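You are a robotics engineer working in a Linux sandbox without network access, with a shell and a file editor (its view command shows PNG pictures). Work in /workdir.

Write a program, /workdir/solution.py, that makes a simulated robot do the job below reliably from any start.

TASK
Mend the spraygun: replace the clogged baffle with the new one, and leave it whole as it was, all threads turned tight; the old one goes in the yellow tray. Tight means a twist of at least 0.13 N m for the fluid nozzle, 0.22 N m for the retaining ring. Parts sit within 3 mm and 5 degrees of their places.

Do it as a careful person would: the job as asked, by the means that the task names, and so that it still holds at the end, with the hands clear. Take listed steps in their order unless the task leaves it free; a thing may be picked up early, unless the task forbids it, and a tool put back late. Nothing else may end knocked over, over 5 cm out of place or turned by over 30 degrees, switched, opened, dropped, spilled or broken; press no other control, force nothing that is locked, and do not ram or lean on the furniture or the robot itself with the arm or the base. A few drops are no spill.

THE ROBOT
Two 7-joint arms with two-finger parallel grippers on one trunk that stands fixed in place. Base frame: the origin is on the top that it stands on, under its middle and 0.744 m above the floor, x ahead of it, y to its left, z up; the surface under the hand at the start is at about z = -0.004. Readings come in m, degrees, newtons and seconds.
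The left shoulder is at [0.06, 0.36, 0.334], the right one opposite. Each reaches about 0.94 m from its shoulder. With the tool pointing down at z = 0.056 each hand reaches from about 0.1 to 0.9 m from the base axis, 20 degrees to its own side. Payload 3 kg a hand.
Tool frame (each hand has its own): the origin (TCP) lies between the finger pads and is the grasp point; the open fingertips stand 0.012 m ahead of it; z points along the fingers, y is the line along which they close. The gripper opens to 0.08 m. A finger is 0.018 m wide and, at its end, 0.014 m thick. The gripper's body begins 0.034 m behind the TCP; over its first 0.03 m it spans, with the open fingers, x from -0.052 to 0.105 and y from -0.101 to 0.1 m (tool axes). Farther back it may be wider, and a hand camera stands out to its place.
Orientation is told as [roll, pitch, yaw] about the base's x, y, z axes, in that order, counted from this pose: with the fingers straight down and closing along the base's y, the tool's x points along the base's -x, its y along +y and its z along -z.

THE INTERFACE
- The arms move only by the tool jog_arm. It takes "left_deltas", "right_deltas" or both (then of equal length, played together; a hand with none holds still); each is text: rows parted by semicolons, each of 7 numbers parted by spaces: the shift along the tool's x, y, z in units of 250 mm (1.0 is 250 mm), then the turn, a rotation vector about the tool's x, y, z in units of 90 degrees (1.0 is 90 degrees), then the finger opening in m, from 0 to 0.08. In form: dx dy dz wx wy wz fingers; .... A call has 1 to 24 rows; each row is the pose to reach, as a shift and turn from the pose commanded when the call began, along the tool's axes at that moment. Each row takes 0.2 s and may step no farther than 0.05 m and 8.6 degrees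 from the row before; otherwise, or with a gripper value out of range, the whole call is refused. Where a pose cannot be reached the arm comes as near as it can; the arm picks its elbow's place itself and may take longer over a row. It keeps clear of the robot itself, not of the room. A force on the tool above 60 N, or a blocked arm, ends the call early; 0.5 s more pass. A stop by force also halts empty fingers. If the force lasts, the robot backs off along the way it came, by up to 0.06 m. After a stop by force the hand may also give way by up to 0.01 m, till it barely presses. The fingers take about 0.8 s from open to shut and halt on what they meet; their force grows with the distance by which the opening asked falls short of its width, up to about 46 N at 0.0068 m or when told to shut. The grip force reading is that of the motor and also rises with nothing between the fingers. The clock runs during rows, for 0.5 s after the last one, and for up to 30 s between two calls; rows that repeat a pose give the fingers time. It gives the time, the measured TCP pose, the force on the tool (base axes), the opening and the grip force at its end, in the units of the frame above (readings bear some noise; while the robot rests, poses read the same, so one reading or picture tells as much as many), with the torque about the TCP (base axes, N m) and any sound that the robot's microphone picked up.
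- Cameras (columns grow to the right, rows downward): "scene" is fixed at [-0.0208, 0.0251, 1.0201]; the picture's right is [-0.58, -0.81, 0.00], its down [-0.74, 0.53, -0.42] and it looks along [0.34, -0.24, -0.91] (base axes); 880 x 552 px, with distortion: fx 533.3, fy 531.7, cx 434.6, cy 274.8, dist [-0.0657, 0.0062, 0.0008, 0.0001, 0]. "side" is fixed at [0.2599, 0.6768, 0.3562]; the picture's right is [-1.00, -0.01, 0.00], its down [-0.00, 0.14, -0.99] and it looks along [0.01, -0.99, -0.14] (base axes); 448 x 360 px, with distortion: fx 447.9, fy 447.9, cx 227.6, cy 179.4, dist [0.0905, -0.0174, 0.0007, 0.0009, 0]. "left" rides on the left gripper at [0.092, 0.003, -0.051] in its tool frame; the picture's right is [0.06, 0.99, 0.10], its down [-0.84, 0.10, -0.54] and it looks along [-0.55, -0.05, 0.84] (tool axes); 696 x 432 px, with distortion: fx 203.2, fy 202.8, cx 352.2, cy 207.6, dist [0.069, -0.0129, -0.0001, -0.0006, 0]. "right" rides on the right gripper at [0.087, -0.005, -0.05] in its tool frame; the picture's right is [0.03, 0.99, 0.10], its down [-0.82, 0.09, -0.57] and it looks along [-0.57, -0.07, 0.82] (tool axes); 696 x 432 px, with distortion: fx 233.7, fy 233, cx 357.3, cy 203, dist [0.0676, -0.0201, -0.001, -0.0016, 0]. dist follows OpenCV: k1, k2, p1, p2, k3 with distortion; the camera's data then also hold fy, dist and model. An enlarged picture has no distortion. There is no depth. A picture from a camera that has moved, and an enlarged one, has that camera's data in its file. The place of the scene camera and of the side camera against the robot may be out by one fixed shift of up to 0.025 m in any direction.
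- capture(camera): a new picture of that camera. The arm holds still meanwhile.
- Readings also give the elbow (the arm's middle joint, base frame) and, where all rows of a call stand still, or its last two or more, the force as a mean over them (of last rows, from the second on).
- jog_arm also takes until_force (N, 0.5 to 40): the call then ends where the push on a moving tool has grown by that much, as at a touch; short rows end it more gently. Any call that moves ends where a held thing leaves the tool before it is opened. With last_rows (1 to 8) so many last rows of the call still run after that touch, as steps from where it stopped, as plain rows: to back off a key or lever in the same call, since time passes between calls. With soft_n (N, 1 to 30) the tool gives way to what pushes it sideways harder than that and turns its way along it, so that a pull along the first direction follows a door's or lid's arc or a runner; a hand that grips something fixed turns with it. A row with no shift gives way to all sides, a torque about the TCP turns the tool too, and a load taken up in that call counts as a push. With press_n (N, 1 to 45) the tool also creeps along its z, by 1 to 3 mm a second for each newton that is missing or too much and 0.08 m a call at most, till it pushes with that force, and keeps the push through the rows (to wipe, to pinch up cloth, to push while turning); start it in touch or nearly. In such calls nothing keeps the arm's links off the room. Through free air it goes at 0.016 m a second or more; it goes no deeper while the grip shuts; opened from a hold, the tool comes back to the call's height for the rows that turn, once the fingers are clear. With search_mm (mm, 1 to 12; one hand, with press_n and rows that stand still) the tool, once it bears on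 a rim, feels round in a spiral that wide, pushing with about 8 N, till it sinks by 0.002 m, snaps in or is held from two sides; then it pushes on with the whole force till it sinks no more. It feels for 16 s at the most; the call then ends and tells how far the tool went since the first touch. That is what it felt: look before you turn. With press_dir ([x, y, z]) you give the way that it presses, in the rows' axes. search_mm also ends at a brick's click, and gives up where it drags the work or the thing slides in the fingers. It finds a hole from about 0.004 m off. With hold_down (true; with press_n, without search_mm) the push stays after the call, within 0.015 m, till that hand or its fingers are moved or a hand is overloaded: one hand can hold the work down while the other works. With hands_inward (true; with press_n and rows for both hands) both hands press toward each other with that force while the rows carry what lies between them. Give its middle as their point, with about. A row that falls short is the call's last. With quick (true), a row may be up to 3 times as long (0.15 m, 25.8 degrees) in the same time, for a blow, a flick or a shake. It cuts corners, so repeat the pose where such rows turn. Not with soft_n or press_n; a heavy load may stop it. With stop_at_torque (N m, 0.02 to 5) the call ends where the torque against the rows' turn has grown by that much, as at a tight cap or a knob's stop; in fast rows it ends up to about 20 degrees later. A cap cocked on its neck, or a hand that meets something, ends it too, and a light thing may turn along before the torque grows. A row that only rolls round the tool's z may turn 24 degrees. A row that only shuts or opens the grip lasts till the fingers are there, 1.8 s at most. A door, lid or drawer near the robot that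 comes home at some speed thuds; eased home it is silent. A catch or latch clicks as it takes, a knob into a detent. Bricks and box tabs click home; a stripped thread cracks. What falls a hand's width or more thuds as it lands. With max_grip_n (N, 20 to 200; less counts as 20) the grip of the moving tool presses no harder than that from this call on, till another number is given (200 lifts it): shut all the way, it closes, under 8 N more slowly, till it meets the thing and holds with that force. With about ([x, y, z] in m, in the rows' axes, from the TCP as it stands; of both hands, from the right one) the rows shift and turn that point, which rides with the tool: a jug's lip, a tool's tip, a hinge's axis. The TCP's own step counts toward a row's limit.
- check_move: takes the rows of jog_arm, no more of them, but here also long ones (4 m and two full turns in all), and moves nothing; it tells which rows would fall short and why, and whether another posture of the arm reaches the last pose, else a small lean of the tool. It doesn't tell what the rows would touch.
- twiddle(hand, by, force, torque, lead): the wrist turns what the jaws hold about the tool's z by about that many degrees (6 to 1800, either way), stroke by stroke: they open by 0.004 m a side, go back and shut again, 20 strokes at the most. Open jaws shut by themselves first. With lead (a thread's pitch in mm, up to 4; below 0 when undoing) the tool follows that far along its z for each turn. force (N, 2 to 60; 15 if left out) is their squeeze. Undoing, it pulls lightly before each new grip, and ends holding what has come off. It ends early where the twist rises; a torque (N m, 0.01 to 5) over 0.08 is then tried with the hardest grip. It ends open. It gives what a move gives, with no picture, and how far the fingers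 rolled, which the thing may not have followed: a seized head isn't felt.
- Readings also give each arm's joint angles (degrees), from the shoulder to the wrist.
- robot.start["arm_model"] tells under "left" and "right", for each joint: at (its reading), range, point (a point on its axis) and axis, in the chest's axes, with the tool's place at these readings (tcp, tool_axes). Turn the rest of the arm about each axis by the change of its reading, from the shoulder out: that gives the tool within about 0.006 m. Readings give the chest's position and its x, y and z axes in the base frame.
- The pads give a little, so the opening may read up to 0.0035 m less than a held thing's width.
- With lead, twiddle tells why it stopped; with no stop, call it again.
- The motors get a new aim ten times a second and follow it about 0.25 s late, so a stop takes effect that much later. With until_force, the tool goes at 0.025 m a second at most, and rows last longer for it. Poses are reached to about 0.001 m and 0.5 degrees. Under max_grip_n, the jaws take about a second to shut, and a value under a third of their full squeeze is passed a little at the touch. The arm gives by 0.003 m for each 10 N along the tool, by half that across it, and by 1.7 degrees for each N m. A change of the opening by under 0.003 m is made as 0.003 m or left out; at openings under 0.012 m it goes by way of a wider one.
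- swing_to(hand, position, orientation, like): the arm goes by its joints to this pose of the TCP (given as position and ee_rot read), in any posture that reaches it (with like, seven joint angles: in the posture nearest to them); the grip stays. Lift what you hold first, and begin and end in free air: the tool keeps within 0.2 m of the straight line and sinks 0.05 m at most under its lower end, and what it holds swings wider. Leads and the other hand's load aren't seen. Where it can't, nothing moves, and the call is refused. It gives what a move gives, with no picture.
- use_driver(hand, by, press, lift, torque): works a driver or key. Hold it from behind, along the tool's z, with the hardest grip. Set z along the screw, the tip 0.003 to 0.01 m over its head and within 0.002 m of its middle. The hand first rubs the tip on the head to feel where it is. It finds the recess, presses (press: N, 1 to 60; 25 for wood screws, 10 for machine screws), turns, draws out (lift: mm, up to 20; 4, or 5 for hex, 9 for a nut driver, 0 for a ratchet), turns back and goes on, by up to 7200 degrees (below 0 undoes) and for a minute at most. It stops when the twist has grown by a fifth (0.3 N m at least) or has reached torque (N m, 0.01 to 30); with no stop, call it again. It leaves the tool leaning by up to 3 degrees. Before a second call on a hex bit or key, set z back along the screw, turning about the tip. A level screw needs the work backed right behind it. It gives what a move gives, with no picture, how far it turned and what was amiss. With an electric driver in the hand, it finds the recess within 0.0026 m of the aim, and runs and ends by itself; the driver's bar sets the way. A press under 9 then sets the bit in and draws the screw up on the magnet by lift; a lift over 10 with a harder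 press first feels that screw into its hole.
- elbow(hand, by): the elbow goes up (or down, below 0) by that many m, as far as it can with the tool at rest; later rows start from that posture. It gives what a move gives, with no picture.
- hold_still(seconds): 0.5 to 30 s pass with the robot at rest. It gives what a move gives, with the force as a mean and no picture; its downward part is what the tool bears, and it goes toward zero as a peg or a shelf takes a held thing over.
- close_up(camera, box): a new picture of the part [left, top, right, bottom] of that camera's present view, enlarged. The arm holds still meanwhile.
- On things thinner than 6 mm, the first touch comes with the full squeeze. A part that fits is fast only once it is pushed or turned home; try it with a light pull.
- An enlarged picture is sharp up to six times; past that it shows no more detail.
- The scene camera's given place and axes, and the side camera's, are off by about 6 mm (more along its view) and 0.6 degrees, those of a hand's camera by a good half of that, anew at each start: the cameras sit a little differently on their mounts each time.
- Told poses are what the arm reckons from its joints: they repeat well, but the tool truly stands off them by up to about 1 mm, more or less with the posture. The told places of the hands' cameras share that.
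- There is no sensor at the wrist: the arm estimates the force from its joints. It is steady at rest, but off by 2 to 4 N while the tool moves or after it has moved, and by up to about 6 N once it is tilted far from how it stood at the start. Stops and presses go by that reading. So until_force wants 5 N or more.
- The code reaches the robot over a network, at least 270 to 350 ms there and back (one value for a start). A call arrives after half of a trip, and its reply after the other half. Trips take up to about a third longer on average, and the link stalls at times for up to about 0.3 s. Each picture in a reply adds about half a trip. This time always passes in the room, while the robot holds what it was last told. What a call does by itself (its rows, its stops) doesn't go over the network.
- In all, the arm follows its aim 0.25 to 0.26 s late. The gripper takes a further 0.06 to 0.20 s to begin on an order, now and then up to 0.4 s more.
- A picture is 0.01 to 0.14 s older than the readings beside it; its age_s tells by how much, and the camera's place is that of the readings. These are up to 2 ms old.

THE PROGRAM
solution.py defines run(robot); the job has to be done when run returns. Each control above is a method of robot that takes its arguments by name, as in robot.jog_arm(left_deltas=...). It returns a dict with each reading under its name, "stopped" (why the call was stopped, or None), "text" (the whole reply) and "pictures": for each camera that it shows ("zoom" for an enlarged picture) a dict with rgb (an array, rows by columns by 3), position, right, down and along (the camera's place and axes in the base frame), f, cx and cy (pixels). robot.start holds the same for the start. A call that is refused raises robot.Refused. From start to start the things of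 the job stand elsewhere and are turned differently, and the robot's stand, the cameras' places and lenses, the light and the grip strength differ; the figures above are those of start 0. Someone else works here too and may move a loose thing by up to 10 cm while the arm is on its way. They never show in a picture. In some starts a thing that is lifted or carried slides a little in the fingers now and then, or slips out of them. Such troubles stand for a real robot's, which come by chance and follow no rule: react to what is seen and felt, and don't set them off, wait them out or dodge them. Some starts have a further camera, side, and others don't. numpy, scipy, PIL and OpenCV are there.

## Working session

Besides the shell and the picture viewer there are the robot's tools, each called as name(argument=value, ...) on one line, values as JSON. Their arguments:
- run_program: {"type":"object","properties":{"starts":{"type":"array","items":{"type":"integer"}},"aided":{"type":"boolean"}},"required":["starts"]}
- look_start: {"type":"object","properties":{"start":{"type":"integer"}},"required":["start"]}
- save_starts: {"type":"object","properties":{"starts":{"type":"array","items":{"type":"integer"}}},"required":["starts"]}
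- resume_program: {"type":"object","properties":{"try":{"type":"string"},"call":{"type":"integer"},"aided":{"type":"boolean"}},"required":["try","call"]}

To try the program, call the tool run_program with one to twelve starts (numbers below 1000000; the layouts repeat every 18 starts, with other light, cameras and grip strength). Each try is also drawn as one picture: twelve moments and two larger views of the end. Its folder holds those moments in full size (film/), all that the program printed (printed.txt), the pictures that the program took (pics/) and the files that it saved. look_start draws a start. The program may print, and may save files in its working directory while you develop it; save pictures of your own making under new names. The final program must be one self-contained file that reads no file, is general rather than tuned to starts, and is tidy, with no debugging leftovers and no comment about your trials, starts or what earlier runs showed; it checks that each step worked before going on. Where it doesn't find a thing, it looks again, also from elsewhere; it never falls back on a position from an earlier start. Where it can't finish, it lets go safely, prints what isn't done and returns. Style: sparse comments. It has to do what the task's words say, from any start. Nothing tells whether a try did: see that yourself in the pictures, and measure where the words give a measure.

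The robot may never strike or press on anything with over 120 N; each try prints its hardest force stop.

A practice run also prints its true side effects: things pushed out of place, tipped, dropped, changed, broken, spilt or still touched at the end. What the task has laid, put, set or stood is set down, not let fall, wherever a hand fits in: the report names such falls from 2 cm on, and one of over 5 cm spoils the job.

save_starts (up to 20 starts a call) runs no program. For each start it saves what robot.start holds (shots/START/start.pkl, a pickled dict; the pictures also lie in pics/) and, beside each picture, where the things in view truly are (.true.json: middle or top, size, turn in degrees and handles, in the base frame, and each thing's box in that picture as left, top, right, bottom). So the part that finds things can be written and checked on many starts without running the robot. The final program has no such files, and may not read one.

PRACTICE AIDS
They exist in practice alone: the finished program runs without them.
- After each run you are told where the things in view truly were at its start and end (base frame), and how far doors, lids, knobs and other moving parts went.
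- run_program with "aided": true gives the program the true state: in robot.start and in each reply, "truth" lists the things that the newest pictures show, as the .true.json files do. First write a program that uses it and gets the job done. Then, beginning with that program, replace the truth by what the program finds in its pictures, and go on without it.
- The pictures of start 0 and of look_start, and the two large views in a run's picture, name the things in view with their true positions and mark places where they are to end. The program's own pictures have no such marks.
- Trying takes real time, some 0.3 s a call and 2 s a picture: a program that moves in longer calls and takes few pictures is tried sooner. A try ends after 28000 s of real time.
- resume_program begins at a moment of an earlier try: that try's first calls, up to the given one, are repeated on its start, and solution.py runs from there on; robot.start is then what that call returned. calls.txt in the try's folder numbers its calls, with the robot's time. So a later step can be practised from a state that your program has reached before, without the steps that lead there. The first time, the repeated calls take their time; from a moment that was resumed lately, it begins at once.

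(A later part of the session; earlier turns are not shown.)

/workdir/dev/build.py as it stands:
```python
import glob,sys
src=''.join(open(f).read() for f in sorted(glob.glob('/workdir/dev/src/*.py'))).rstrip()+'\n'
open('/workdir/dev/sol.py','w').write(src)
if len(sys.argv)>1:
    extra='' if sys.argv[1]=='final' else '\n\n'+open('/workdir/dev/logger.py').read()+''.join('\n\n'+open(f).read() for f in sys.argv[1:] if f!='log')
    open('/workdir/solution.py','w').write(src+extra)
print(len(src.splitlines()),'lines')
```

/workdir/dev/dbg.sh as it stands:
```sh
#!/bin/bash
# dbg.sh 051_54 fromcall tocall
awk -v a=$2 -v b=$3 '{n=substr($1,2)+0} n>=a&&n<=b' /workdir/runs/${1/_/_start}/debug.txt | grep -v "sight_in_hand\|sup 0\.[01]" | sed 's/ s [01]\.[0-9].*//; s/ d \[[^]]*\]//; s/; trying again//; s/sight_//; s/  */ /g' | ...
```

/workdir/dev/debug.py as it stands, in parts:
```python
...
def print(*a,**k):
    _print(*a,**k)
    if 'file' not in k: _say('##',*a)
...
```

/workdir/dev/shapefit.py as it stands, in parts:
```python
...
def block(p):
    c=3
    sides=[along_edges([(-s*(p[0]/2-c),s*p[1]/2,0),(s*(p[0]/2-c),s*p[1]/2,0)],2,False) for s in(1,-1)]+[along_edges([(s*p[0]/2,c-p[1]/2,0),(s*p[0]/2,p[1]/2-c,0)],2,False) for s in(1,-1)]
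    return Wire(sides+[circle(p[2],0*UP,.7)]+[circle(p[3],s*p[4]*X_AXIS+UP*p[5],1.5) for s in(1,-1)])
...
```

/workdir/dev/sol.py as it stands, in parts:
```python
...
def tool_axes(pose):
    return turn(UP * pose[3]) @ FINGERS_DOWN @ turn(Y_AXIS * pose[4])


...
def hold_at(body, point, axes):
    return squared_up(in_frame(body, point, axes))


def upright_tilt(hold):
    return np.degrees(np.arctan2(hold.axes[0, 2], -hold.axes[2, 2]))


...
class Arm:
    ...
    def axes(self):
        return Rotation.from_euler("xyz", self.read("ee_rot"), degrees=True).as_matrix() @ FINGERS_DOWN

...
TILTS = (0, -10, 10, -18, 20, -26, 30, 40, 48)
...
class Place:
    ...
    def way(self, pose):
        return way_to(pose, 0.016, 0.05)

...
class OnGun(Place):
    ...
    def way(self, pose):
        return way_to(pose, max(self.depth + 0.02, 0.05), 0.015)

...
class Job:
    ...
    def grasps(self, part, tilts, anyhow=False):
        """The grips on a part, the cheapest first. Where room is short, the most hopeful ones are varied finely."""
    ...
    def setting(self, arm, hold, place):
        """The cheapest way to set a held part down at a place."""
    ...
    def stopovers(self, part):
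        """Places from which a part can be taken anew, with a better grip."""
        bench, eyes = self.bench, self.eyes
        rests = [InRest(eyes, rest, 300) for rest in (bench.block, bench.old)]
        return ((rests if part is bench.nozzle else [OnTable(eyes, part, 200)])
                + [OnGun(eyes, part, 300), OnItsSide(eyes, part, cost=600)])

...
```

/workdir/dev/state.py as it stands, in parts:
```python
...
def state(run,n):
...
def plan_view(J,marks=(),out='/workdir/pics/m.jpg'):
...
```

```bash
cd /workdir/dev; sed -n 441,870p src/g_job.py
```

```text
    def opening(self, part, anyhow=False):
        return 2 * part.body.reach + 0.006 if anyhow else part.width * self.bench.scale * MM + 0.013

    def grasp(self, part, yaw, tilt, short=0.0):
        """The way in to a grip on a part; a leaning hand may stop short of its middle."""
        body, axes = part.body, tool_axes(make_pose(UP, yaw, tilt))
        slant = np.arccos(np.clip(axes[:, 2] @ body.axes[:, 2], -1, 1))
        tip = CAP_OVER_RING if part is self.bench.cap and self.bench.ring in self.bench.fitted() else part.tip
        pad = body.on_axis(tip) + body.axes[:, 2] * PAD_HALF * (1 + 0.25 * abs(np.sin(2 * slant)))
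        if body.lean > 50 and part is not self.bench.nozzle:
            pad = body.on_axis(min(6 if body.lean > 135 else 14, part.shape.high / 2))
        if self.bench.on_gun(body):
            return OnGun(self.eyes, part).way(make_pose(pad - PAD_MIDDLE * axes[:, 2], yaw, tilt))
        lowest = PAD_HALF * np.abs(axes[2]).sum()
        pad[2] = max(pad[2], self.bench.floor(pad)[2] + lowest + 0.0022)
        pad -= short * unit(axes[:, 2].round(6) * [1, 1, 0])
        return way_to(make_pose(pad - PAD_MIDDLE * axes[:, 2], yaw, tilt), 0.016, 0.05)

    def grasps(self, part, tilts, anyhow=False):
        """The grips on a part, the cheapest first. Where room is short, the most hopeful ones are varied finely."""
        body, hands, opening = part.body, self.hands, self.opening(part, anyhow)
        aligned = 15 < body.lean < 165 and not anyhow
        yaws = [bearing(body.axes[:, 2]) + side for side in (0, 180)] if aligned else YAWS
        arms = [arm for arm in hands.arms if arm.gun or not self.bench.on_gun(body)]

        def rated(arm, angles, short=0.0, **options):
            ways = [self.grasp(part, yaw, tilt, short) for yaw, tilt in angles]
            ways = [way for way in ways if not self.bench.astride_tray(way[-1], opening)]
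            ways = hands.ranked(arm, ways, opening, self.bench.stacked(part), body.middle, **options)
            return [Grasp(cost + hands.switching(arm) + short / MM * 6, arm, way, short) for cost, way in ways]

        grasps = [grasp for arm in arms for grasp in rated(arm, grid(yaws, tilts))]
        if all(grasp.cost > EASY for grasp in grasps):
            changes = grid([0] if aligned else [-5, 0, 5], [-7, -5, -2.5, 0, 3, 6] if len(tilts) > 1 else [0])
            for arm in arms:
                hopeful = rated(arm, grid(yaws, tilts), each=4, least=-0.018 if anyhow else -0.012)[:8]
                angles = [grasp.way[0][3:] + change for grasp in hopeful for change in changes]
                grasps += [grasp for short in (0, 0.004, 0.008)[:2 + anyhow] for grasp in rated(arm, angles, short)]
        return sorted(grasps, key=lambda grasp: grasp.cost)

    def setting(self, arm, hold, place):
        """The cheapest way to set a held part down at a place."""
        best = Setting(np.inf, None, place, None)
        skip = [place.part] + place.neighbours()
        for rank, (point, ways) in enumerate(place.ways(arm, hold)):
            extra = place.cost + 15 * rank ** 0.5
            if best.cost < extra:
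                break
            for cost, way in self.hands.ranked(arm, ways, self.opening(place.part), skip, point, 1):
                tilt, lean = way[0][4], wrap(way[0][4] - upright_tilt(hold), 90)
                cost += extra + 4 * abs(lean) + 12 * max(0, abs(tilt) - 50)
                if cost < best.cost:
                    best = Setting(cost, way, place, point)
        return best

    def plan(self, part, places, tilts):
        """The cheapest grip from which a part can be set down at one of the places, with that way and the hold."""
        best, lowest, known = None, np.inf, {}
        for grasp in self.grasps(part, tilts):
            hold = hold_at(part.body, grasp.way[-1][:3], tool_axes(grasp.way[-1]))
            if not places:
                return grasp, None, hold
            for place in places:
                key = grasp.arm, place, round(upright_tilt(hold) / 4), round(place.yaws(hold, 0)[0])
                if grasp.cost + place.cost < lowest:
                    known[key] = known.get(key) or self.setting(grasp.arm, hold, place)
                    if grasp.cost + known[key].cost < lowest:
                        lowest, best = grasp.cost + known[key].cost, (grasp, known[key].way, hold)
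        return best

    def reach_for(self, part, places, tilts):
        for _ in range(8):
            plan = self.plan(part, places, tilts)
            if plan is None:
                break
            grasp, onward, hold = plan
            grasp.arm.open(min(grasp.arm.opening, self.opening(part)))
            if self.hands.travel(grasp.arm, grasp.way, onward, part, hold):
                return grasp
        if not self.bench.on_gun(part.body) and not self.fetch(part):
            self.drag(part)
        raise Trouble(f"no good grip was found on the {part.name}")

    def carry(self, arm, places):
        for _ in range(8):
            best = Setting(np.inf, None, None, None)
            for place in places:
                if place.cost < best.cost:
                    best = min(best, self.setting(arm, arm.load.hold, place), key=lambda setting: setting.cost)
            if best.way is None:
                break
            if self.hands.travel(arm, best.way):
                return best
        raise Trouble(f"no way was found to set the {arm.load.name} down")

    def close_in(self, part, places, tilts=TILTS):
        """Brings open fingers round a part, with a last look from just above it."""
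        _, arm, way, short = self.reach_for(part, places, tilts)
        before = part.body
        if self.hands.sees(arm, arm.pose, before.middle, self.bench.solids(self.bench.stacked(part))):
            if not self.eyes.look_at(part, arm) or np.linalg.norm(part.body.middle - before.middle) > 0.008:
                raise Trouble(f"the {part.name} has been moved")
        if part.thread and OnGun(self.eyes, part).holds(part.body):
            part.body = Body(part.shape, [*arm.gun.origin[:2], part.body.origin[2]], scale=self.bench.scale)
        way = self.grasp(part, *way[-1][3:], short)
        arm.open(self.opening(part))
        self.descend(arm, way)
        return arm, way

    def descend(self, arm, way):
        arm.move(way[0], stride=0.01)
        if not (arm.ease_to(way[1], 0.005) and arm.ease_to(way[2], 0.004)):
            self.hands.failures.append((arm, way[2]))
            raise Trouble("the fingers met something on their way down")
        arm.settle(way[2])

    def recentre(self, arm, part, pose):
        """The hand wanders over the strokes of a twiddle, and its wrist can run out of room."""
        arm.open(self.opening(part))
        arm.move(at_height(pose, max(pose[2], arm.point[2])), stride=0.004)
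        if arm.point[2] > pose[2] + MM:
            arm.ease_to(pose, 0.002)

    def comes_away(self, arm, part):
        arm.shut(part.grip)
        return not arm.feel(shifted(arm.pose, UP * 0.008), 0.001, 9)

    def unscrew(self, arm, part, pose):
        """A part can catch at the very end of its thread; a quarter turn forward frees it."""
        thread = part.thread
        undone = (part.body.origin - self.bench.seat(part, arm.gun).origin)[2] / MM
        pose = shifted(pose, -UP * undone * MM)
        for _ in range(10):
            if undone > thread.length - 0.8 and self.comes_away(arm, part):
                return
            rolled, stopped = arm.twiddle(by=-1080, force=60, lead=-thread.pitch)
            undone += thread.pitch * rolled / 360
            if "come off" in stopped:
                return
            if arm.point[2] > pose[2] + (thread.length + 4) * MM:
                break
            if "too hard" in stopped and undone > 1:
                arm.twiddle(by=90, force=25, lead=thread.pitch)
            elif rolled < 500:
                self.recentre(arm, part, shifted(pose, UP * min(undone, thread.length) * MM))
        raise Trouble(f"the {part.name} did not come off its thread")

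    def pick(self, part, places):
        threaded = part.thread and OnGun(self.eyes, part).holds(part.body)
        arm, way = self.close_in(part, places, (0,) if threaded else TILTS)
        hold = hold_at(part.body, arm.point, arm.axes)
        if threaded:
            self.unscrew(arm, part, way[2])
        elif not -4 < arm.shut(part.grip) / MM - part.width * self.bench.scale < 2.2:
            self.hands.failures.append((arm, way[2]))
            raise Trouble(f"the fingers did not close on the {part.name}")
        self.lift(arm, part, hold, way)

    def lift(self, arm, part, hold, way):
        arm.load, part.hold, part.body, part.fallen = part, hold, None, False
        start = arm.pose
        arm.move(shifted(start, way[1][:3] - way[2][:3]), shifted(start, way[0][:3] - way[2][:3]), stride=0.006)

    def lower(self, arm, place, pose):
        """Lowers the load till it bears on something; tells whether that is as deep as it should go."""
        entry = shifted(pose, UP * (place.depth + max(place.slack, 0.004)))
        if not arm.ease_to(entry, 0.005):
            return False
        arm.settle(entry)
        for _ in range(3):
            touched = arm.feel(shifted(pose, -UP * (place.slack + 0.004)), 0.0015 + place.depth / 40)
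            if arm.point[2] < pose[2] + place.slack:
                return touched
            arm.move(at_height(pose, arm.point[2] + 0.002))
        if place.depth:
            arm.stand(8, press_n=9, search_mm=3, press_dir=(-UP @ arm.axes).round(3).tolist())
        return arm.point[2] < pose[2] + place.slack

    def put(self, arm, places):
        part = arm.load
        self.eyes.look_in_hand(arm)
        _, way, place, point = self.carry(arm, places)
        place.confirm(arm, point)
        near = [other for other in place.points(arm) if level_gap(other, point) < 0.012]
        if not near:
            raise Trouble(f"the place for the {part.name} has changed")
        lean = way[0][4] - upright_tilt(part.hold)
        self.eyes.look_in_hand(arm)
        tilt = wrap(upright_tilt(part.hold) + lean)
        if abs(tilt - way[0][4]) > 8:
            raise Trouble(f"the {part.name} has turned in the fingers")
        yaw = way[0][3] + min((wrap(yaw - way[0][3]) for yaw in place.yaws(part.hold, tilt)), key=abs)
        self.set_down(arm, place, place.way(place.pose(part.hold, near[0], yaw, tilt)))

    def set_down(self, arm, place, way):
        part = arm.load
        arm.move(way[0], stride=0.01)
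        if not (arm.ease_to(way[1], 0.005) and self.lower(arm, place, way[2])):
            self.hands.failures.append((arm, way[2]))
            if not place.depth:
                place.slack = min(place.slack + 0.003, 0.013)
            arm.move(at_height(arm.pose, max(way[1][2], arm.point[2])), way[0], stride=0.006)
            raise Trouble(f"the {part.name} did not go into its place")
        part.body = place.expected(arm.carried(part.hold))
        place.cost *= 2.5
        arm.open(arm.width + 0.013)
        arm.move(way[1], way[0], stride=0.012)

    def fetch(self, part):
        """Moves a part that no proper grip reaches into the open: by any grip, and lying as it does."""
        for _, arm, way, _ in self.grasps(part, TILTS, anyhow=True)[:8]:
            arm.open(self.opening(part, anyhow=True))
            if self.hands.travel(arm, way):
                self.descend(arm, way)
                arm.shut(part.grip)
                self.lift(arm, part, in_frame(part.body, arm.point, arm.axes), way)
                self.eyes.shun(way[2][:3])
                leans = [way[0][4] - upright_tilt(part.hold)]
                setting = self.carry(arm, [OnItsSide(self.eyes, part, leans), Lying(self.eyes, part, leans, 200)])
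                self.set_down(arm, setting.place, setting.way)
                return True
        return False

    def drags(self, part):
        """(cost, arm, way) for dragging a part toward more room under one fingertip of the open jaws."""
        body, hands, sweeps, drags = part.body, self.hands, self.bench.ways_out(part), []
        top = np.array([*body.middle[:2], body.world(part.shape.creases[0])[:, 2].max()])
        rim = 0.9 * part.shape.radius * body.scale * MM * (abs(wrap(body.lean, 180)) < 15)

        def presses(tilt):
            for yaw, side in grid(np.arange(hands.random.uniform(0, 5), 360, 5), [-1, 1]):
                fingertip = (-PAD_HALF * np.sign(tilt), side * (FULL_OPENING / 2 + 0.007), PAD_MIDDLE + PAD_HALF)
                point = top - tool_axes(make_pose(top, yaw, tilt)) @ fingertip
                for spot_on_top in [point] + [point + rim * heading(yaw + 90 * i) for i in range(4) if rim]:
                    yield way_to(make_pose(spot_on_top, yaw, tilt), 0.008, 0.05)

        for arm in hands.arms:
            ways = [way + [shifted(way[-1], sweep / 2), shifted(way[-1], sweep)]
                    for tilt in np.arange(hands.random.uniform(-37, -32), 63, 5)
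                    for _, way in hands.ranked(arm, presses(tilt), FULL_OPENING, [part], top) for sweep in sweeps]
            drags += [(cost + 300 * self.bench.crampedness(body.middle + way[4][:3] - way[2][:3]), arm, way)
                      for cost, way in hands.ranked(arm, ways, FULL_OPENING, [part], top, len(sweeps))]
        return sorted(drags, key=lambda drag: drag[0])

    def drag(self, part):
        for _, arm, way in self.drags(part)[:8]:
            arm.open()
            if self.hands.travel(arm, way):
                if arm.ease_to(way[1], 0.005):
                    if arm.feel(shifted(way[2], -UP * 0.0035), 0.0015):
                        arm.move(shifted(arm.pose, -UP * 0.0012))
                    start = arm.pose
                    arm.feel(at_height(way[4], start[2]), 0.003, 20)
                    part.body = part.body.moved(arm.pose[:3] - start[:3])
                    arm.move(at_height(arm.pose, way[1][2]), way[1], way[0], stride=0.01)
                return

    def bring(self, part, *places):
        """Takes a part to one of the places, by way of others if need be, till it is seen there.

        One that has merely fallen there is set down properly.
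        """
        hands, stopovers, tries, searches = self.hands, self.stopovers(part), 0, 0
        for attempts_left in range(self.ATTEMPTS, -1, -1):
            try:
                if not hands.working.load:
                    self.eyes.locate(part)
                    if any(place.holds(part.body) for place in places) and not (part.fallen and attempts_left > 4):
                        return
                    if not attempts_left:
                        break
                    tries = 0
                    self.pick(part, [*places, *stopovers])
                tries += 1
                self.put(hands.working, [*places, *stopovers] if tries % 3 else stopovers)
            except self.troubles as trouble:
                searches += isinstance(trouble, Missing)
                if searches == 3:
                    raise
                self.recover(trouble)
        raise Trouble(f"the {part.name} could not be brought to its place")

    def stopovers(self, part):
        """Places from which a part can be taken anew, with a better grip."""
        bench, eyes = self.bench, self.eyes
        rests = [InRest(eyes, rest, 300) for rest in (bench.block, bench.old)]
        return ((rests if part is bench.nozzle else [OnTable(eyes, part, 200)])
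                + [OnGun(eyes, part, 300), OnItsSide(eyes, part, cost=600)])

    def recover(self, trouble):
        print(f"{trouble}; trying again")
        try:
            self.hands.back_off()
        except self.troubles as further:
            print(further)

    def firm_up(self, arm, part, pose):
        """A last slow stroke with the hardest grip, till the twist is ample; a new grip could turn the part back."""
        strokes = ([yawed(pose, first), yawed(pose, last)] for first, last in ((30, -26), (56, 0), (0, -56), (14, -14)))
        for stroke in islice(filter(arm.can_follow, strokes), 1):
            self.recentre(arm, part, stroke[0])
            idle, twists = 5, []
            for step in arm.steps(stroke, 1.0, 2.01):
                if len(twists) == idle:
                    arm.shut(200)
                arm.move(step, trust=0)
                twists.append(arm.read("moment")[2])
                if len(twists) > idle + 1 and np.mean(twists[-2:]) - np.mean(twists[:idle]) > part.thread.torque + 0.27:
                    break

    def tighten(self, part, margin):
        """Screws a part down till it has taken its twist, with a margin, and is seen on its seat."""
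        arm, way = self.close_in(part, [], (0,))
        thread, seat = part.thread, self.bench.seat(part, arm.gun)
        proud, stops = (part.body.origin - seat.origin)[2] / MM, 0
        home = shifted(way[2], -UP * proud * MM)
        for _ in range(14):
            by, force, lead = (360, 25, thread.pitch) if proud > 0 else (120 if stops else 240, 45, 0.2)
            rolled, stopped = arm.twiddle(by=by, force=force, lead=lead, torque=round(margin * thread.torque, 3))
            stops += "torque" in stopped
            proud = 0 if "torque" in stopped else proud - thread.pitch * rolled / 360
            if stops == 2 or proud < -3 * thread.pitch:
                break
            pose = shifted(home, UP * max(proud, 0) * MM)
            if stopped and "torque" not in stopped or np.linalg.norm(arm.point - pose[:3]) > 0.002:
                self.recentre(arm, part, pose)
        self.firm_up(arm, part, home)
        arm.open(self.opening(part))
        arm.move(at_height(arm.pose, way[0][2]), stride=0.012)
        part.body = seat
        if not (self.eyes.look_at(part, arm) and part.body.origin[2] < seat.origin[2] + 1.0 * MM):
            raise Trouble(f"the {part.name} did not screw down to its seat")
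        if not stops:
            raise Trouble(f"the {part.name} did not take its twist")

    def cap_is_square(self):
        cap = self.bench.cap
        if not self.eyes.look_at(cap):
            raise Trouble("the air cap is not seen under the ring")
        return abs(self.bench.cap_turn(cap.body)) < 3

    def square_cap(self):
        """The ring can drag the air cap round; its horns have to point as they did."""
        cap = self.bench.cap
        for _ in range(3):
            if self.cap_is_square():
                return
            arm, way = self.close_in(cap, [], (0,))
            arm.shut(cap.grip)
            arm.move(yawed(way[2], -self.bench.cap_turn(cap.body)))
            arm.open(self.opening(cap))
            arm.move(at_height(arm.pose, way[0][2]), stride=0.012)

    def fit(self, part):
        for margin in (1.6, 1.6, 1.3, 1.1):
            self.bring(part, OnGun(self.eyes, part))
            try:
                if part is self.bench.ring:
                    self.square_cap()
                if part.thread:
                    self.tighten(part, margin)
                if part is not self.bench.ring or self.cap_is_square():
                    return
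            except self.troubles as trouble:
                self.recover(trouble)
        raise Trouble(f"the {part.name} does not sit as it should")

    def take_nozzle_out(self):
        """The nozzle waits in its rest or, where no hand gets at that, in the new baffle."""
        bench, eyes = self.bench, self.eyes
        rests = [InRest(eyes, bench.block), InRest(eyes, bench.new, 150)]
        for _ in range(3):
            if self.plan(bench.nozzle, rests, (0,)):
                break
            self.bring(bench.new, Elsewhere(eyes, bench.new))
        self.bring(bench.nozzle, *rests)

    def fit_baffle(self):
        bench = self.bench
        if bench.new in bench.stacked(bench.nozzle):
            self.bring(bench.nozzle, InRest(self.eyes, bench.old))
        self.fit(bench.new)

    def steps(self):
        bench, eyes = self.bench, self.eyes
        return [("find the gun", eyes.take_stock),
                ("find the new baffle", lambda: eyes.locate(bench.new)),
                ("take the retaining ring off", lambda: self.bring(bench.ring, OnTable(eyes, bench.ring))),
                ("take the air cap off", lambda: self.bring(bench.cap, OnTable(eyes, bench.cap))),
                ("take the fluid nozzle out", self.take_nozzle_out),
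                ("put the clogged baffle in the tray", lambda: self.bring(bench.old, InTray(eyes, bench.old))),
                ("fit the new baffle", self.fit_baffle),
                ("fit and tighten the fluid nozzle", lambda: self.fit(bench.nozzle)),
                ("fit the air cap", lambda: self.fit(bench.cap)),
                ("fit and tighten the retaining ring", lambda: self.fit(bench.ring)),
                ("see that the clogged baffle is in the tray", lambda: self.bring(bench.old, InTray(eyes, bench.old)))]

    def leave(self):
        """Sets down what is still held, at worst straight under the hand, and takes the hands clear."""
        for attempt in range(5):
            try:
                arm = self.hands.working
                if arm.load and attempt < 2:
                    self.put(arm, self.stopovers(arm.load))
                elif arm.load:
                    start = arm.pose
                    arm.feel(at_height(start, self.bench.table), 0.005)
                    arm.open(arm.width + 0.013)
                    arm.move(start, stride=0.012)
                return self.hands.send(arm, ASIDE)
            except self.troubles as trouble:
                self.recover(trouble)


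def run(robot):
    job = Job(robot)
    steps = job.steps()
    try:
        while steps:
            steps[0][1]()
            print(f"done: {steps.pop(0)[0]}")
    except job.troubles as trouble:
        print(f"stopped: {trouble}")
        print("not done: " + "; ".join(name for name, _ in steps))
    job.leave()
```

```bash
cd /workdir/dev; ./dbg.sh 052_87 180 700 | cut -c1-200 | head -150
```

```text
[180] loose nozzle sup 0.51 o [262.3 185.9 19.7] lean 93.5 yaw 7.2
[183] reach_for fluid nozzle right 37 0.0 [254.7 207.7 24.3 109.3 10. ] [ 69.1 33.4 3.9 107.5 -11.2 47.5 -28.3] t 2.6
[184] loose nozzle sup 0.51 o [262.9 186.3 19.9] lean 93.6 yaw 18.2
[188] shut right w 18.0 37.4 [255.4 207.8 24.3]
[190] look_in_hand => o [21.8 0. 7.7] lean -83.9
[192] ## REFUSED jog_arm the rows must be a list of 1 to 24 entries
[192] ## the rows must be a list of 1 to 24 entries
[193] look_in_hand => o [21.9 0.1 7.7] lean -84.1
[196] carry OnItsSide 619 [137.6 172. 10. 255. 5.9]
[198] look_in_hand => o [21.9 0.1 7.3] lean -84.1
[202] feel right TOUCH [-0.2 -0.2 8.4] [-0.5 1.4 -0.6]
[202] lower OnItsSide True off [-0.2 -0.2 0.4] [137.6 172. 9.5 255. 5.9]
[205] loose nozzle sup 0.47 o [138.2 194.9 5.6] lean 94.4 yaw 112.0
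[205] ## done: take the fluid nozzle out
[208] on_gun baffle sup 0.75 o [167.4 14.3 145.6] lean 1.0 yaw 109.8
[215] reach_for clogged baffle left 52 0.0 [ 167.5 14.9 160.8 -120. -10. ] [ 61.1 -26.7 10.8 164.4 20.5 37.2 -64.9] t 6.3
[216] on_gun baffle sup 0.69 o [167.4 13.9 146.1] lean 0.4 yaw 109.5
[221] shut left w 26.5 22.3 [167.6 14.2 161.2]
[223] look_in_hand => o [-0.8 0.5 16.7] lean -10.5
[225] carry InTray 5 [ 221.5 -284.5 14.6 -120. -10.5]
[226] find_tray True (array([ 216. , -296. , 6.2]), 120)
[227] look_in_hand => o [ 0. 0.4 16.6] lean -10.6
[231] feel left TOUCH [ 0.5 -1.2 7.3] [-1.2 0.1 1.9]
[231] lower InTray True off [ 0.5 -1.2 -0.7] [ 221.2 -285.2 14.6 -120. -10.6]
[234] loose baffle sup 0.70 o [ 221.1 -287.7 -1.8] lean 0.5 yaw 19.4
[234] ## done: put the clogged baffle in the tray
[237] loose baffle sup 0.65 o [ 23.3 -121.6 -5.5] lean 0.6 yaw 3.1
[240] reach_for new baffle left 44 0.0 [ 24.1 -122.2 10.6 -225. -18. ] [ 50.4 29.4 38.1 128.7 -8.9 41.6 -131. ] t 1.1
[241] loose baffle sup 0.62 o [ 23.1 -120.8 -5.4] lean 0.7 yaw 3.0
[245] shut left w 26.9 22.5 [ 24. -121.7 10.7]
[247] look_in_hand => o [ 1.6 0.4 16.2] lean -18.4
[249] carry OnGun 23 [ 168.5 17.4 162.6 -120. -18.4]
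[250] look_in_hand => o [ 1.6 0.5 16.2] lean -18.2
[254] feel left TOUCH [ 0.6 0.1 12.9] [ 1. -1.1 1.8]
[256] feel left TOUCH [-0.7 -0.5 12.3] [-0.7 0.3 1.2]
[258] feel left TOUCH [ 0. 0.5 12.7] [-0.1 -0.7 2. ]
[260] lower OnGun True off [-0.5 -2. -0.6] [ 168.4 17.4 162.6 -120. -18.2]
[263] on_gun baffle sup 0.65 o [167.7 13.7 145.9] lean 0.2 yaw 110.8
[263] ## done: fit the new baffle
[270] loose nozzle sup 0.47 o [138. 196.7 5.5] lean 94.6 yaw 108.6
[273] reach_for fluid nozzle right 2 0.0 [132.3 175.1 8.4 75.4 0. ] [ 69.4 25.1 11.9 128.6 -11. 27.5 14.4] t 2.1
[274] loose nozzle sup 0.53 o [138.9 197. 5.6] lean 94.3 yaw 138.6
[278] shut right w 17.7 38.0 [133.5 175.4 8.3]
[280] look_in_hand => o [-22.3 -0.4 2.7] lean 93.2
[282] carry OnItsSide 629 [137.2 172.5 8.5 75. 3.2]
[284] look_in_hand => o [-22.3 -0.2 2.9] lean 92.9
[288] feel right TOUCH [-0. 0.2 8.3] [-1. -1.2 1.6]
[288] lower OnItsSide True off [-0. 0.2 0.3] [137.4 172.5 8.6 75. 2.9]
[291] loose nozzle sup 0.56 o [142.8 193.2 5.6] lean 92.2 yaw 150.7
[294] reach_for fluid nozzle right 2 0.0 [137.1 171.7 8.4 75.2 0. ] [ 67.7 25. 12.9 129. -11.7 27.5 14.9]
[295] loose nozzle sup 0.54 o [143.2 193. 6. ] lean 93.1 yaw 145.5
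[299] shut right w 17.7 38.2 [137.5 171.6 8.4]
[301] look_in_hand => o [-22.1 -0. 2.4] lean 93.1
[303] carry OnItsSide 1527 [137.6 172.6 8.2 75. 3.1]
[305] look_in_hand => o [-22.1 -0.2 2.2] lean 93.2
[309] feel right TOUCH [0.1 0.3 8.9] [ 0.1 -1.2 1.1]
[309] lower OnItsSide True off [0.1 0.3 0.9] [137.4 172.6 8. 75. 3.2]
[312] loose nozzle sup 0.54 o [143.1 193.1 6.1] lean 92.1 yaw -9.7
[315] reach_for fluid nozzle right 2 0.0 [137.4 171.6 8.4 75. 0. ] [ 66.7 25. 13.8 129. -12.6 27.6 15.6]
[316] loose nozzle sup 0.55 o [143. 193.2 6.4] lean 93.0 yaw -7.7
[320] shut right w 18.0 38.0 [137.2 171.7 9. ]
[322] look_in_hand => o [-22.2 -0.2 3.1] lean 93.1
[324] carry OnItsSide 3777 [137.5 172.6 8.9 75. 3.1]
[326] look_in_hand => o [-22.2 0.3 2.8] lean 93.3
[330] feel right TOUCH [-0.3 0.3 9. ] [ 0.3 -1.1 1.1]
[330] lower OnItsSide True off [-0.3 0.3 1. ] [137.9 172.4 8.6 75. 3.3]
[333] loose nozzle sup 0.55 o [143.6 194.3 5.6] lean 94.4 yaw 137.4
[336] reach_for fluid nozzle right 2 0.0 [137.8 172.7 8.4 75.1 0. ] [ 66. 25.1 14.5 128.9 -13.8 27.3 16.5]
[337] loose nozzle sup 0.55 o [143.5 194.3 5.7] lean 94.0 yaw -11.6
[341] shut right w 17.7 38.0 [137.7 172.8 8.4]
[343] look_in_hand => o [-22.1 -0.1 2.1] lean 93.6
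[345] carry OnItsSide 9416 [137.6 172.6 8.1 75. 3.6]
[347] look_in_hand => o [-22.1 -0.4 2.2] lean 93.4
[351] feel right TOUCH [-0.2 0.2 8.9] [-0.2 -0.2 -0.6]
[351] lower OnItsSide True off [-0.2 0.2 0.9] [137.3 172.7 8. 75. 3.4]
[354] loose nozzle sup 0.56 o [142.3 192.7 6. ] lean 92.0 yaw -13.3
[357] reach_for fluid nozzle right 2 0.0 [136.6 171.1 8.4 75.2 0. ] [ 65.5 25.1 15.1 129.2 -14.5 27.5 17. ]
[358] loose nozzle sup 0.55 o [142.5 193.1 6.3] lean 92.9 yaw -12.6
[364] shut right w 17.7 37.3 [136.6 171. 8.3]
[366] look_in_hand => o [-22.8 -0.3 2.5] lean 92.9
[368] carry OnItsSide 23456 [137.2 171.9 8.2 75. 2.9]
[370] look_in_hand => o [-22.8 -0.2 2.6] lean 93.0
[374] feel right TOUCH [-0.2 -0.4 8.4] [-0.2 -1.3 1.2]
[374] lower OnItsSide True off [-0.2 -0.4 0.4] [137.3 171.9 8.3 75. 3. ]
[377] loose nozzle sup 0.56 o [142.8 192.9 5.6] lean 92.0 yaw -13.2
[380] reach_for fluid nozzle right 2 0.0 [137.1 171.4 8.4 75.2 0. ] [ 64.2 25.3 16.2 129. -14.4 27.6 16.7]
[381] loose nozzle sup 0.55 o [143. 193. 6.] lean 93.0 yaw -12.3
[386] shut right w 17.7 37.6 [138. 171.4 8.2]
[388] look_in_hand => o [-22.2 -0. 2.1] lean 93.0
[390] carry OnItsSide 58618 [137.5 172.5 7.8 75. 3. ]
[392] look_in_hand => o [-22.2 0. 2.2] lean 93.1
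[396] feel right TOUCH [0.4 0.5 9.1] [-0.8 -0.7 0.9]
[396] lower OnItsSide True off [0.4 0.5 1.1] [137.5 172.5 7.9 75. 3.1]
[399] loose nozzle sup 0.57 o [143.1 193.1 6.2] lean 92.0 yaw -12.7
[402] reach_for fluid nozzle right 2 0.0 [137.6 171.5 8.4 75.7 0. ] [ 63.7 25.2 16.6 129.3 -15.6 27.3 16.9]
[403] loose nozzle sup 0.55 o [142.8 193.3 6.4] lean 92.9 yaw -12.0
[410] shut right w 17.7 38.1 [137. 171.3 8.3]
[412] look_in_hand => o [-22.8 -0.3 2.1] lean 93.0
[414] carry OnItsSide 146506 [137.2 172. 7.9 75. 3. ]
[416] look_in_hand => o [-22.8 -0.2 2.1] lean 93.1
[421] feel right TOUCH [ 0.1 -0.1 9. ] [-0.1 -0.5 0.1]
[421] lower OnItsSide True off [ 0.1 -0.1 1. ] [137.3 171.9 7.9 75. 3.1]
[424] loose nozzle sup 0.56 o [143.1 193.2 6.2] lean 92.0 yaw -13.3
[427] reach_for fluid nozzle right 2 0.0 [137.4 171.7 8.4 75.1 0. ] [ 63. 25.4 17.3 129.1 -16.2 27.3 18.1]
[428] loose nozzle sup 0.56 o [143.4 193.1 6.4] lean 93.0 yaw -12.4
[432] shut right w 17.7 38.4 [138. 171.6 8.4]
[434] look_in_hand => o [-22.3 -0.2 2.3] lean 92.9
[436] carry OnItsSide 366231 [137.3 172.4 7.9 75. 2.9]
[438] look_in_hand => o [-22.3 -0. 2.3] lean 92.9
[442] feel right TOUCH [0. 0. 9.1] [-0.9 -1.2 1. ]
[442] lower OnItsSide True off [0. 0. 1.1] [137.5 172.4 8. 75. 2.9]
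[445] loose nozzle sup 0.58 o [142. 194.4 5.6] lean 94.5 yaw 71.0
[448] reach_for fluid nozzle right 2 0.0 [136. 172.8 8.4 74.6 0. ] [ 62.6 25.6 17.9 128.7 -16.6 27.8 19.1]
[449] loose nozzle sup 0.58 o [141.9 194.6 5.6] lean 94.4 yaw 69.6
[453] shut right w 19.0 38.0 [136. 173.5 8.8]
[455] look_in_hand => o [-21.9 -0.4 2.2] lean 94.1
[457] carry OnItsSide 915588 [137.4 172.9 8.3 75. 4.1]
[459] look_in_hand => o [-21.8 -0.3 2.9] lean 94.0
[463] feel right TOUCH [0.1 0.3 8.4] [-0.3 -0.8 1.7]
[463] lower OnItsSide True off [0.1 0.3 0.4] [137.4 173. 8.9 75. 4. ]
[466] loose nozzle sup 0.53 o [146. 192.3 5.6] lean 94.4 yaw 62.3
[466] ## stopped: the fluid nozzle could not be brought to its place
[466] ## not done: fit and tighten the fluid nozzle; fit the air cap; fit and tighten the retaining ring; see that the clogged baf
[469] cpu 146.339464282
```

```bash
cd /workdir/dev; cat state.py; cat mk.sh; cat > /tmp/t1.py <<'E'
import sys; sys.path.insert(0,'/workdir/dev')
from state import *
import sol
from sol import *
J=state('052_87',270)
b,e,h=J.bench,J.eyes,J.hands
p=b.nozzle
print(p.body.origin,p.body.axes[:,2], b.block.body and b.block.body.origin, b.old.body.origin, [a.gun is not None for a in h.arms])
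for g in J.grasps(p,TILTS):
    hold=hold_at(p.body,g.way[-1][:3],tool_axes(g.way[-1]))
    print(g.arm.side,round(g.cost),g.way[-1].round(3),round(upright_tilt(hold)),[ (type(pl).__name__,round(min(9999,J.setting(g.arm,hold,pl).cost))) for pl in [OnGun(e,p)]+J.stopovers(p)])
plan_view(J,[p.body.origin])
E
./mk.sh /tmp/t1.py
```

```text
"""state('050_61', n): replays n calls of a debug run; gives the Job rebuilt on the classes of the current source."""
import sys,os,types,pickle; sys.path.insert(0,'/workdir/dev')
import replay,sol
from replay import Replay,Done,SH
class Dummy:
    class Refused(Exception): pass
def state(run,n):
    cache='/tmp/state_%s_%d.pkl'%(run,n)
    if not os.path.exists(cache):
        folder='/workdir/runs/'+run.replace('_','_start'); argv=sys.argv; sys.argv=['','','',str(n)]
        m=types.ModuleType('sol'); sys.modules['sol']=m
        exec(open(folder+'/solution.py').read().split('import pickle as _pickle')[0],m.__dict__); m.print=lambda *a:None
        R=Replay(folder); J=m.Job(R); m.Job0=m.Job; m.Job=lambda r:J
        try: m.run(R)
        except Done: pass
        m.Job=m.Job0; ids={id(getattr(m,k)):k for k in SH}; ids[id(R)]='robot'; ids[id(R.Refused)]='refused'; J.truth=R.truth
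        class P(pickle.Pickler):
            def persistent_id(s,o): return ids.get(id(o))
        with open(cache,'wb') as f: P(f).dump(J)
        sys.modules['sol']=sol; sys.argv=argv
    class U(pickle.Unpickler):
        def persistent_load(s,k): return Dummy() if k=='robot' else Dummy.Refused if k=='refused' else getattr(sol,k)
    return U(open(cache,'rb')).load()
def plan_view(J,marks=(),out='/workdir/pics/m.jpg'):
    import numpy as np,cv2
    b=J.bench; P=sol.plan_grid((0.3,0),0.4,0.6,b.table); im=np.full(P.shape,255,np.uint8)
    for z,c in((0.15,210),(0.08,170),(0.04,130),(0.004,70)):
        for s in b.solids()+sol.MAST+sol.PEDESTALS+sol.FOOTPLATES: im[s.contains(P+sol.UP*z)]=c
    px=lambda p:tuple(int(v) for v in ((p[:2]-P[0,0,:2])/sol.CELL)[::-1])
    for p in J.eyes.spots: cv2.circle(im,px(p),1,(0,180,0),-1)
    for p in marks: cv2.circle(im,px(np.array(p)),4,(0,0,255),-1)
    cv2.imwrite(out,im[::-1,::-1])
#!/bin/bash
# usage: mk.sh script "list" [args]  -> runs on two cpus
export OMP_NUM_THREADS=1 OPENBLAS_NUM_THREADS=1; cd /workdir/dev; python3 build.py >/dev/null
s=$1; l=$2; shift; shift
timeout ${TO:-560} python3 $s "list($l)[0::2]" "$@" > /tmp/m0.txt 2>&1 &
timeout ${TO:-560} python3 $s "list($l)[1::2]" "$@" > /tmp/m1.txt 2>&1; wait; cat /tmp/m0.txt /tmp/m1.txt
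[0.13796264 0.19674563 0.00546188] [-0.25189671 -0.96445064 -0.07989378] [0.26229619 0.17897941 0.00978706] [ 0.22110697 -0.28766487 -0.00182612] [True, True]
right 2 [1.3200e-01 1.7500e-01 8.0000e-03 7.5362e+01 0.0000e+00] 95 [('OnGun', 9999), ('InRest', 9999), ('InRest', 9999), ('OnGun', 9999), ('OnItsSide', 661)]
right 20 [1.32000e-01 1.75000e-01 8.00000e-03 2.55362e+02 0.00000e+00] -95 [('OnGun', 9999), ('InRest', 9999), ('InRest', 9999), ('OnGun', 9999), ('OnItsSide', 685)]
right 78 [ 1.3200e-01  1.7400e-01  1.0000e-02  7.5362e+01 -1.0000e+01] 85 [('OnGun', 826), ('InRest', 9999), ('InRest', 9999), ('OnGun', 1126), ('OnItsSide', 605)]
right 85 [1.32000e-01 1.74000e-01 1.00000e-02 2.55362e+02 1.00000e+01] -85 [('OnGun', 824), ('InRest', 9999), ('InRest', 9999), ('OnGun', 1124), ('OnItsSide', 613)]
[0.13796264 0.19674563 0.00546188] [-0.25189671 -0.96445064 -0.07989378] [0.26229619 0.17897941 0.00978706] [ 0.22110697 -0.28766487 -0.00182612] [True, True]
right 2 [1.3200e-01 1.7500e-01 8.0000e-03 7.5362e+01 0.0000e+00] 95 [('OnGun', 9999), ('InRest', 9999), ('InRest', 9999), ('OnGun', 9999), ('OnItsSide', 661)]
right 20 [1.32000e-01 1.75000e-01 8.00000e-03 2.55362e+02 0.00000e+00] -95 [('OnGun', 9999), ('InRest', 9999), ('InRest', 9999), ('OnGun', 9999), ('OnItsSide', 685)]
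right 78 [ 1.3200e-01  1.7400e-01  1.0000e-02  7.5362e+01 -1.0000e+01] 85 [('OnGun', 826), ('InRest', 9999), ('InRest', 9999), ('OnGun', 1126), ('OnItsSide', 605)]
right 85 [1.32000e-01 1.74000e-01 1.00000e-02 2.55362e+02 1.00000e+01] -85 [('OnGun', 824), ('InRest', 9999), ('InRest', 9999), ('OnGun', 1124), ('OnItsSide', 613)]
```

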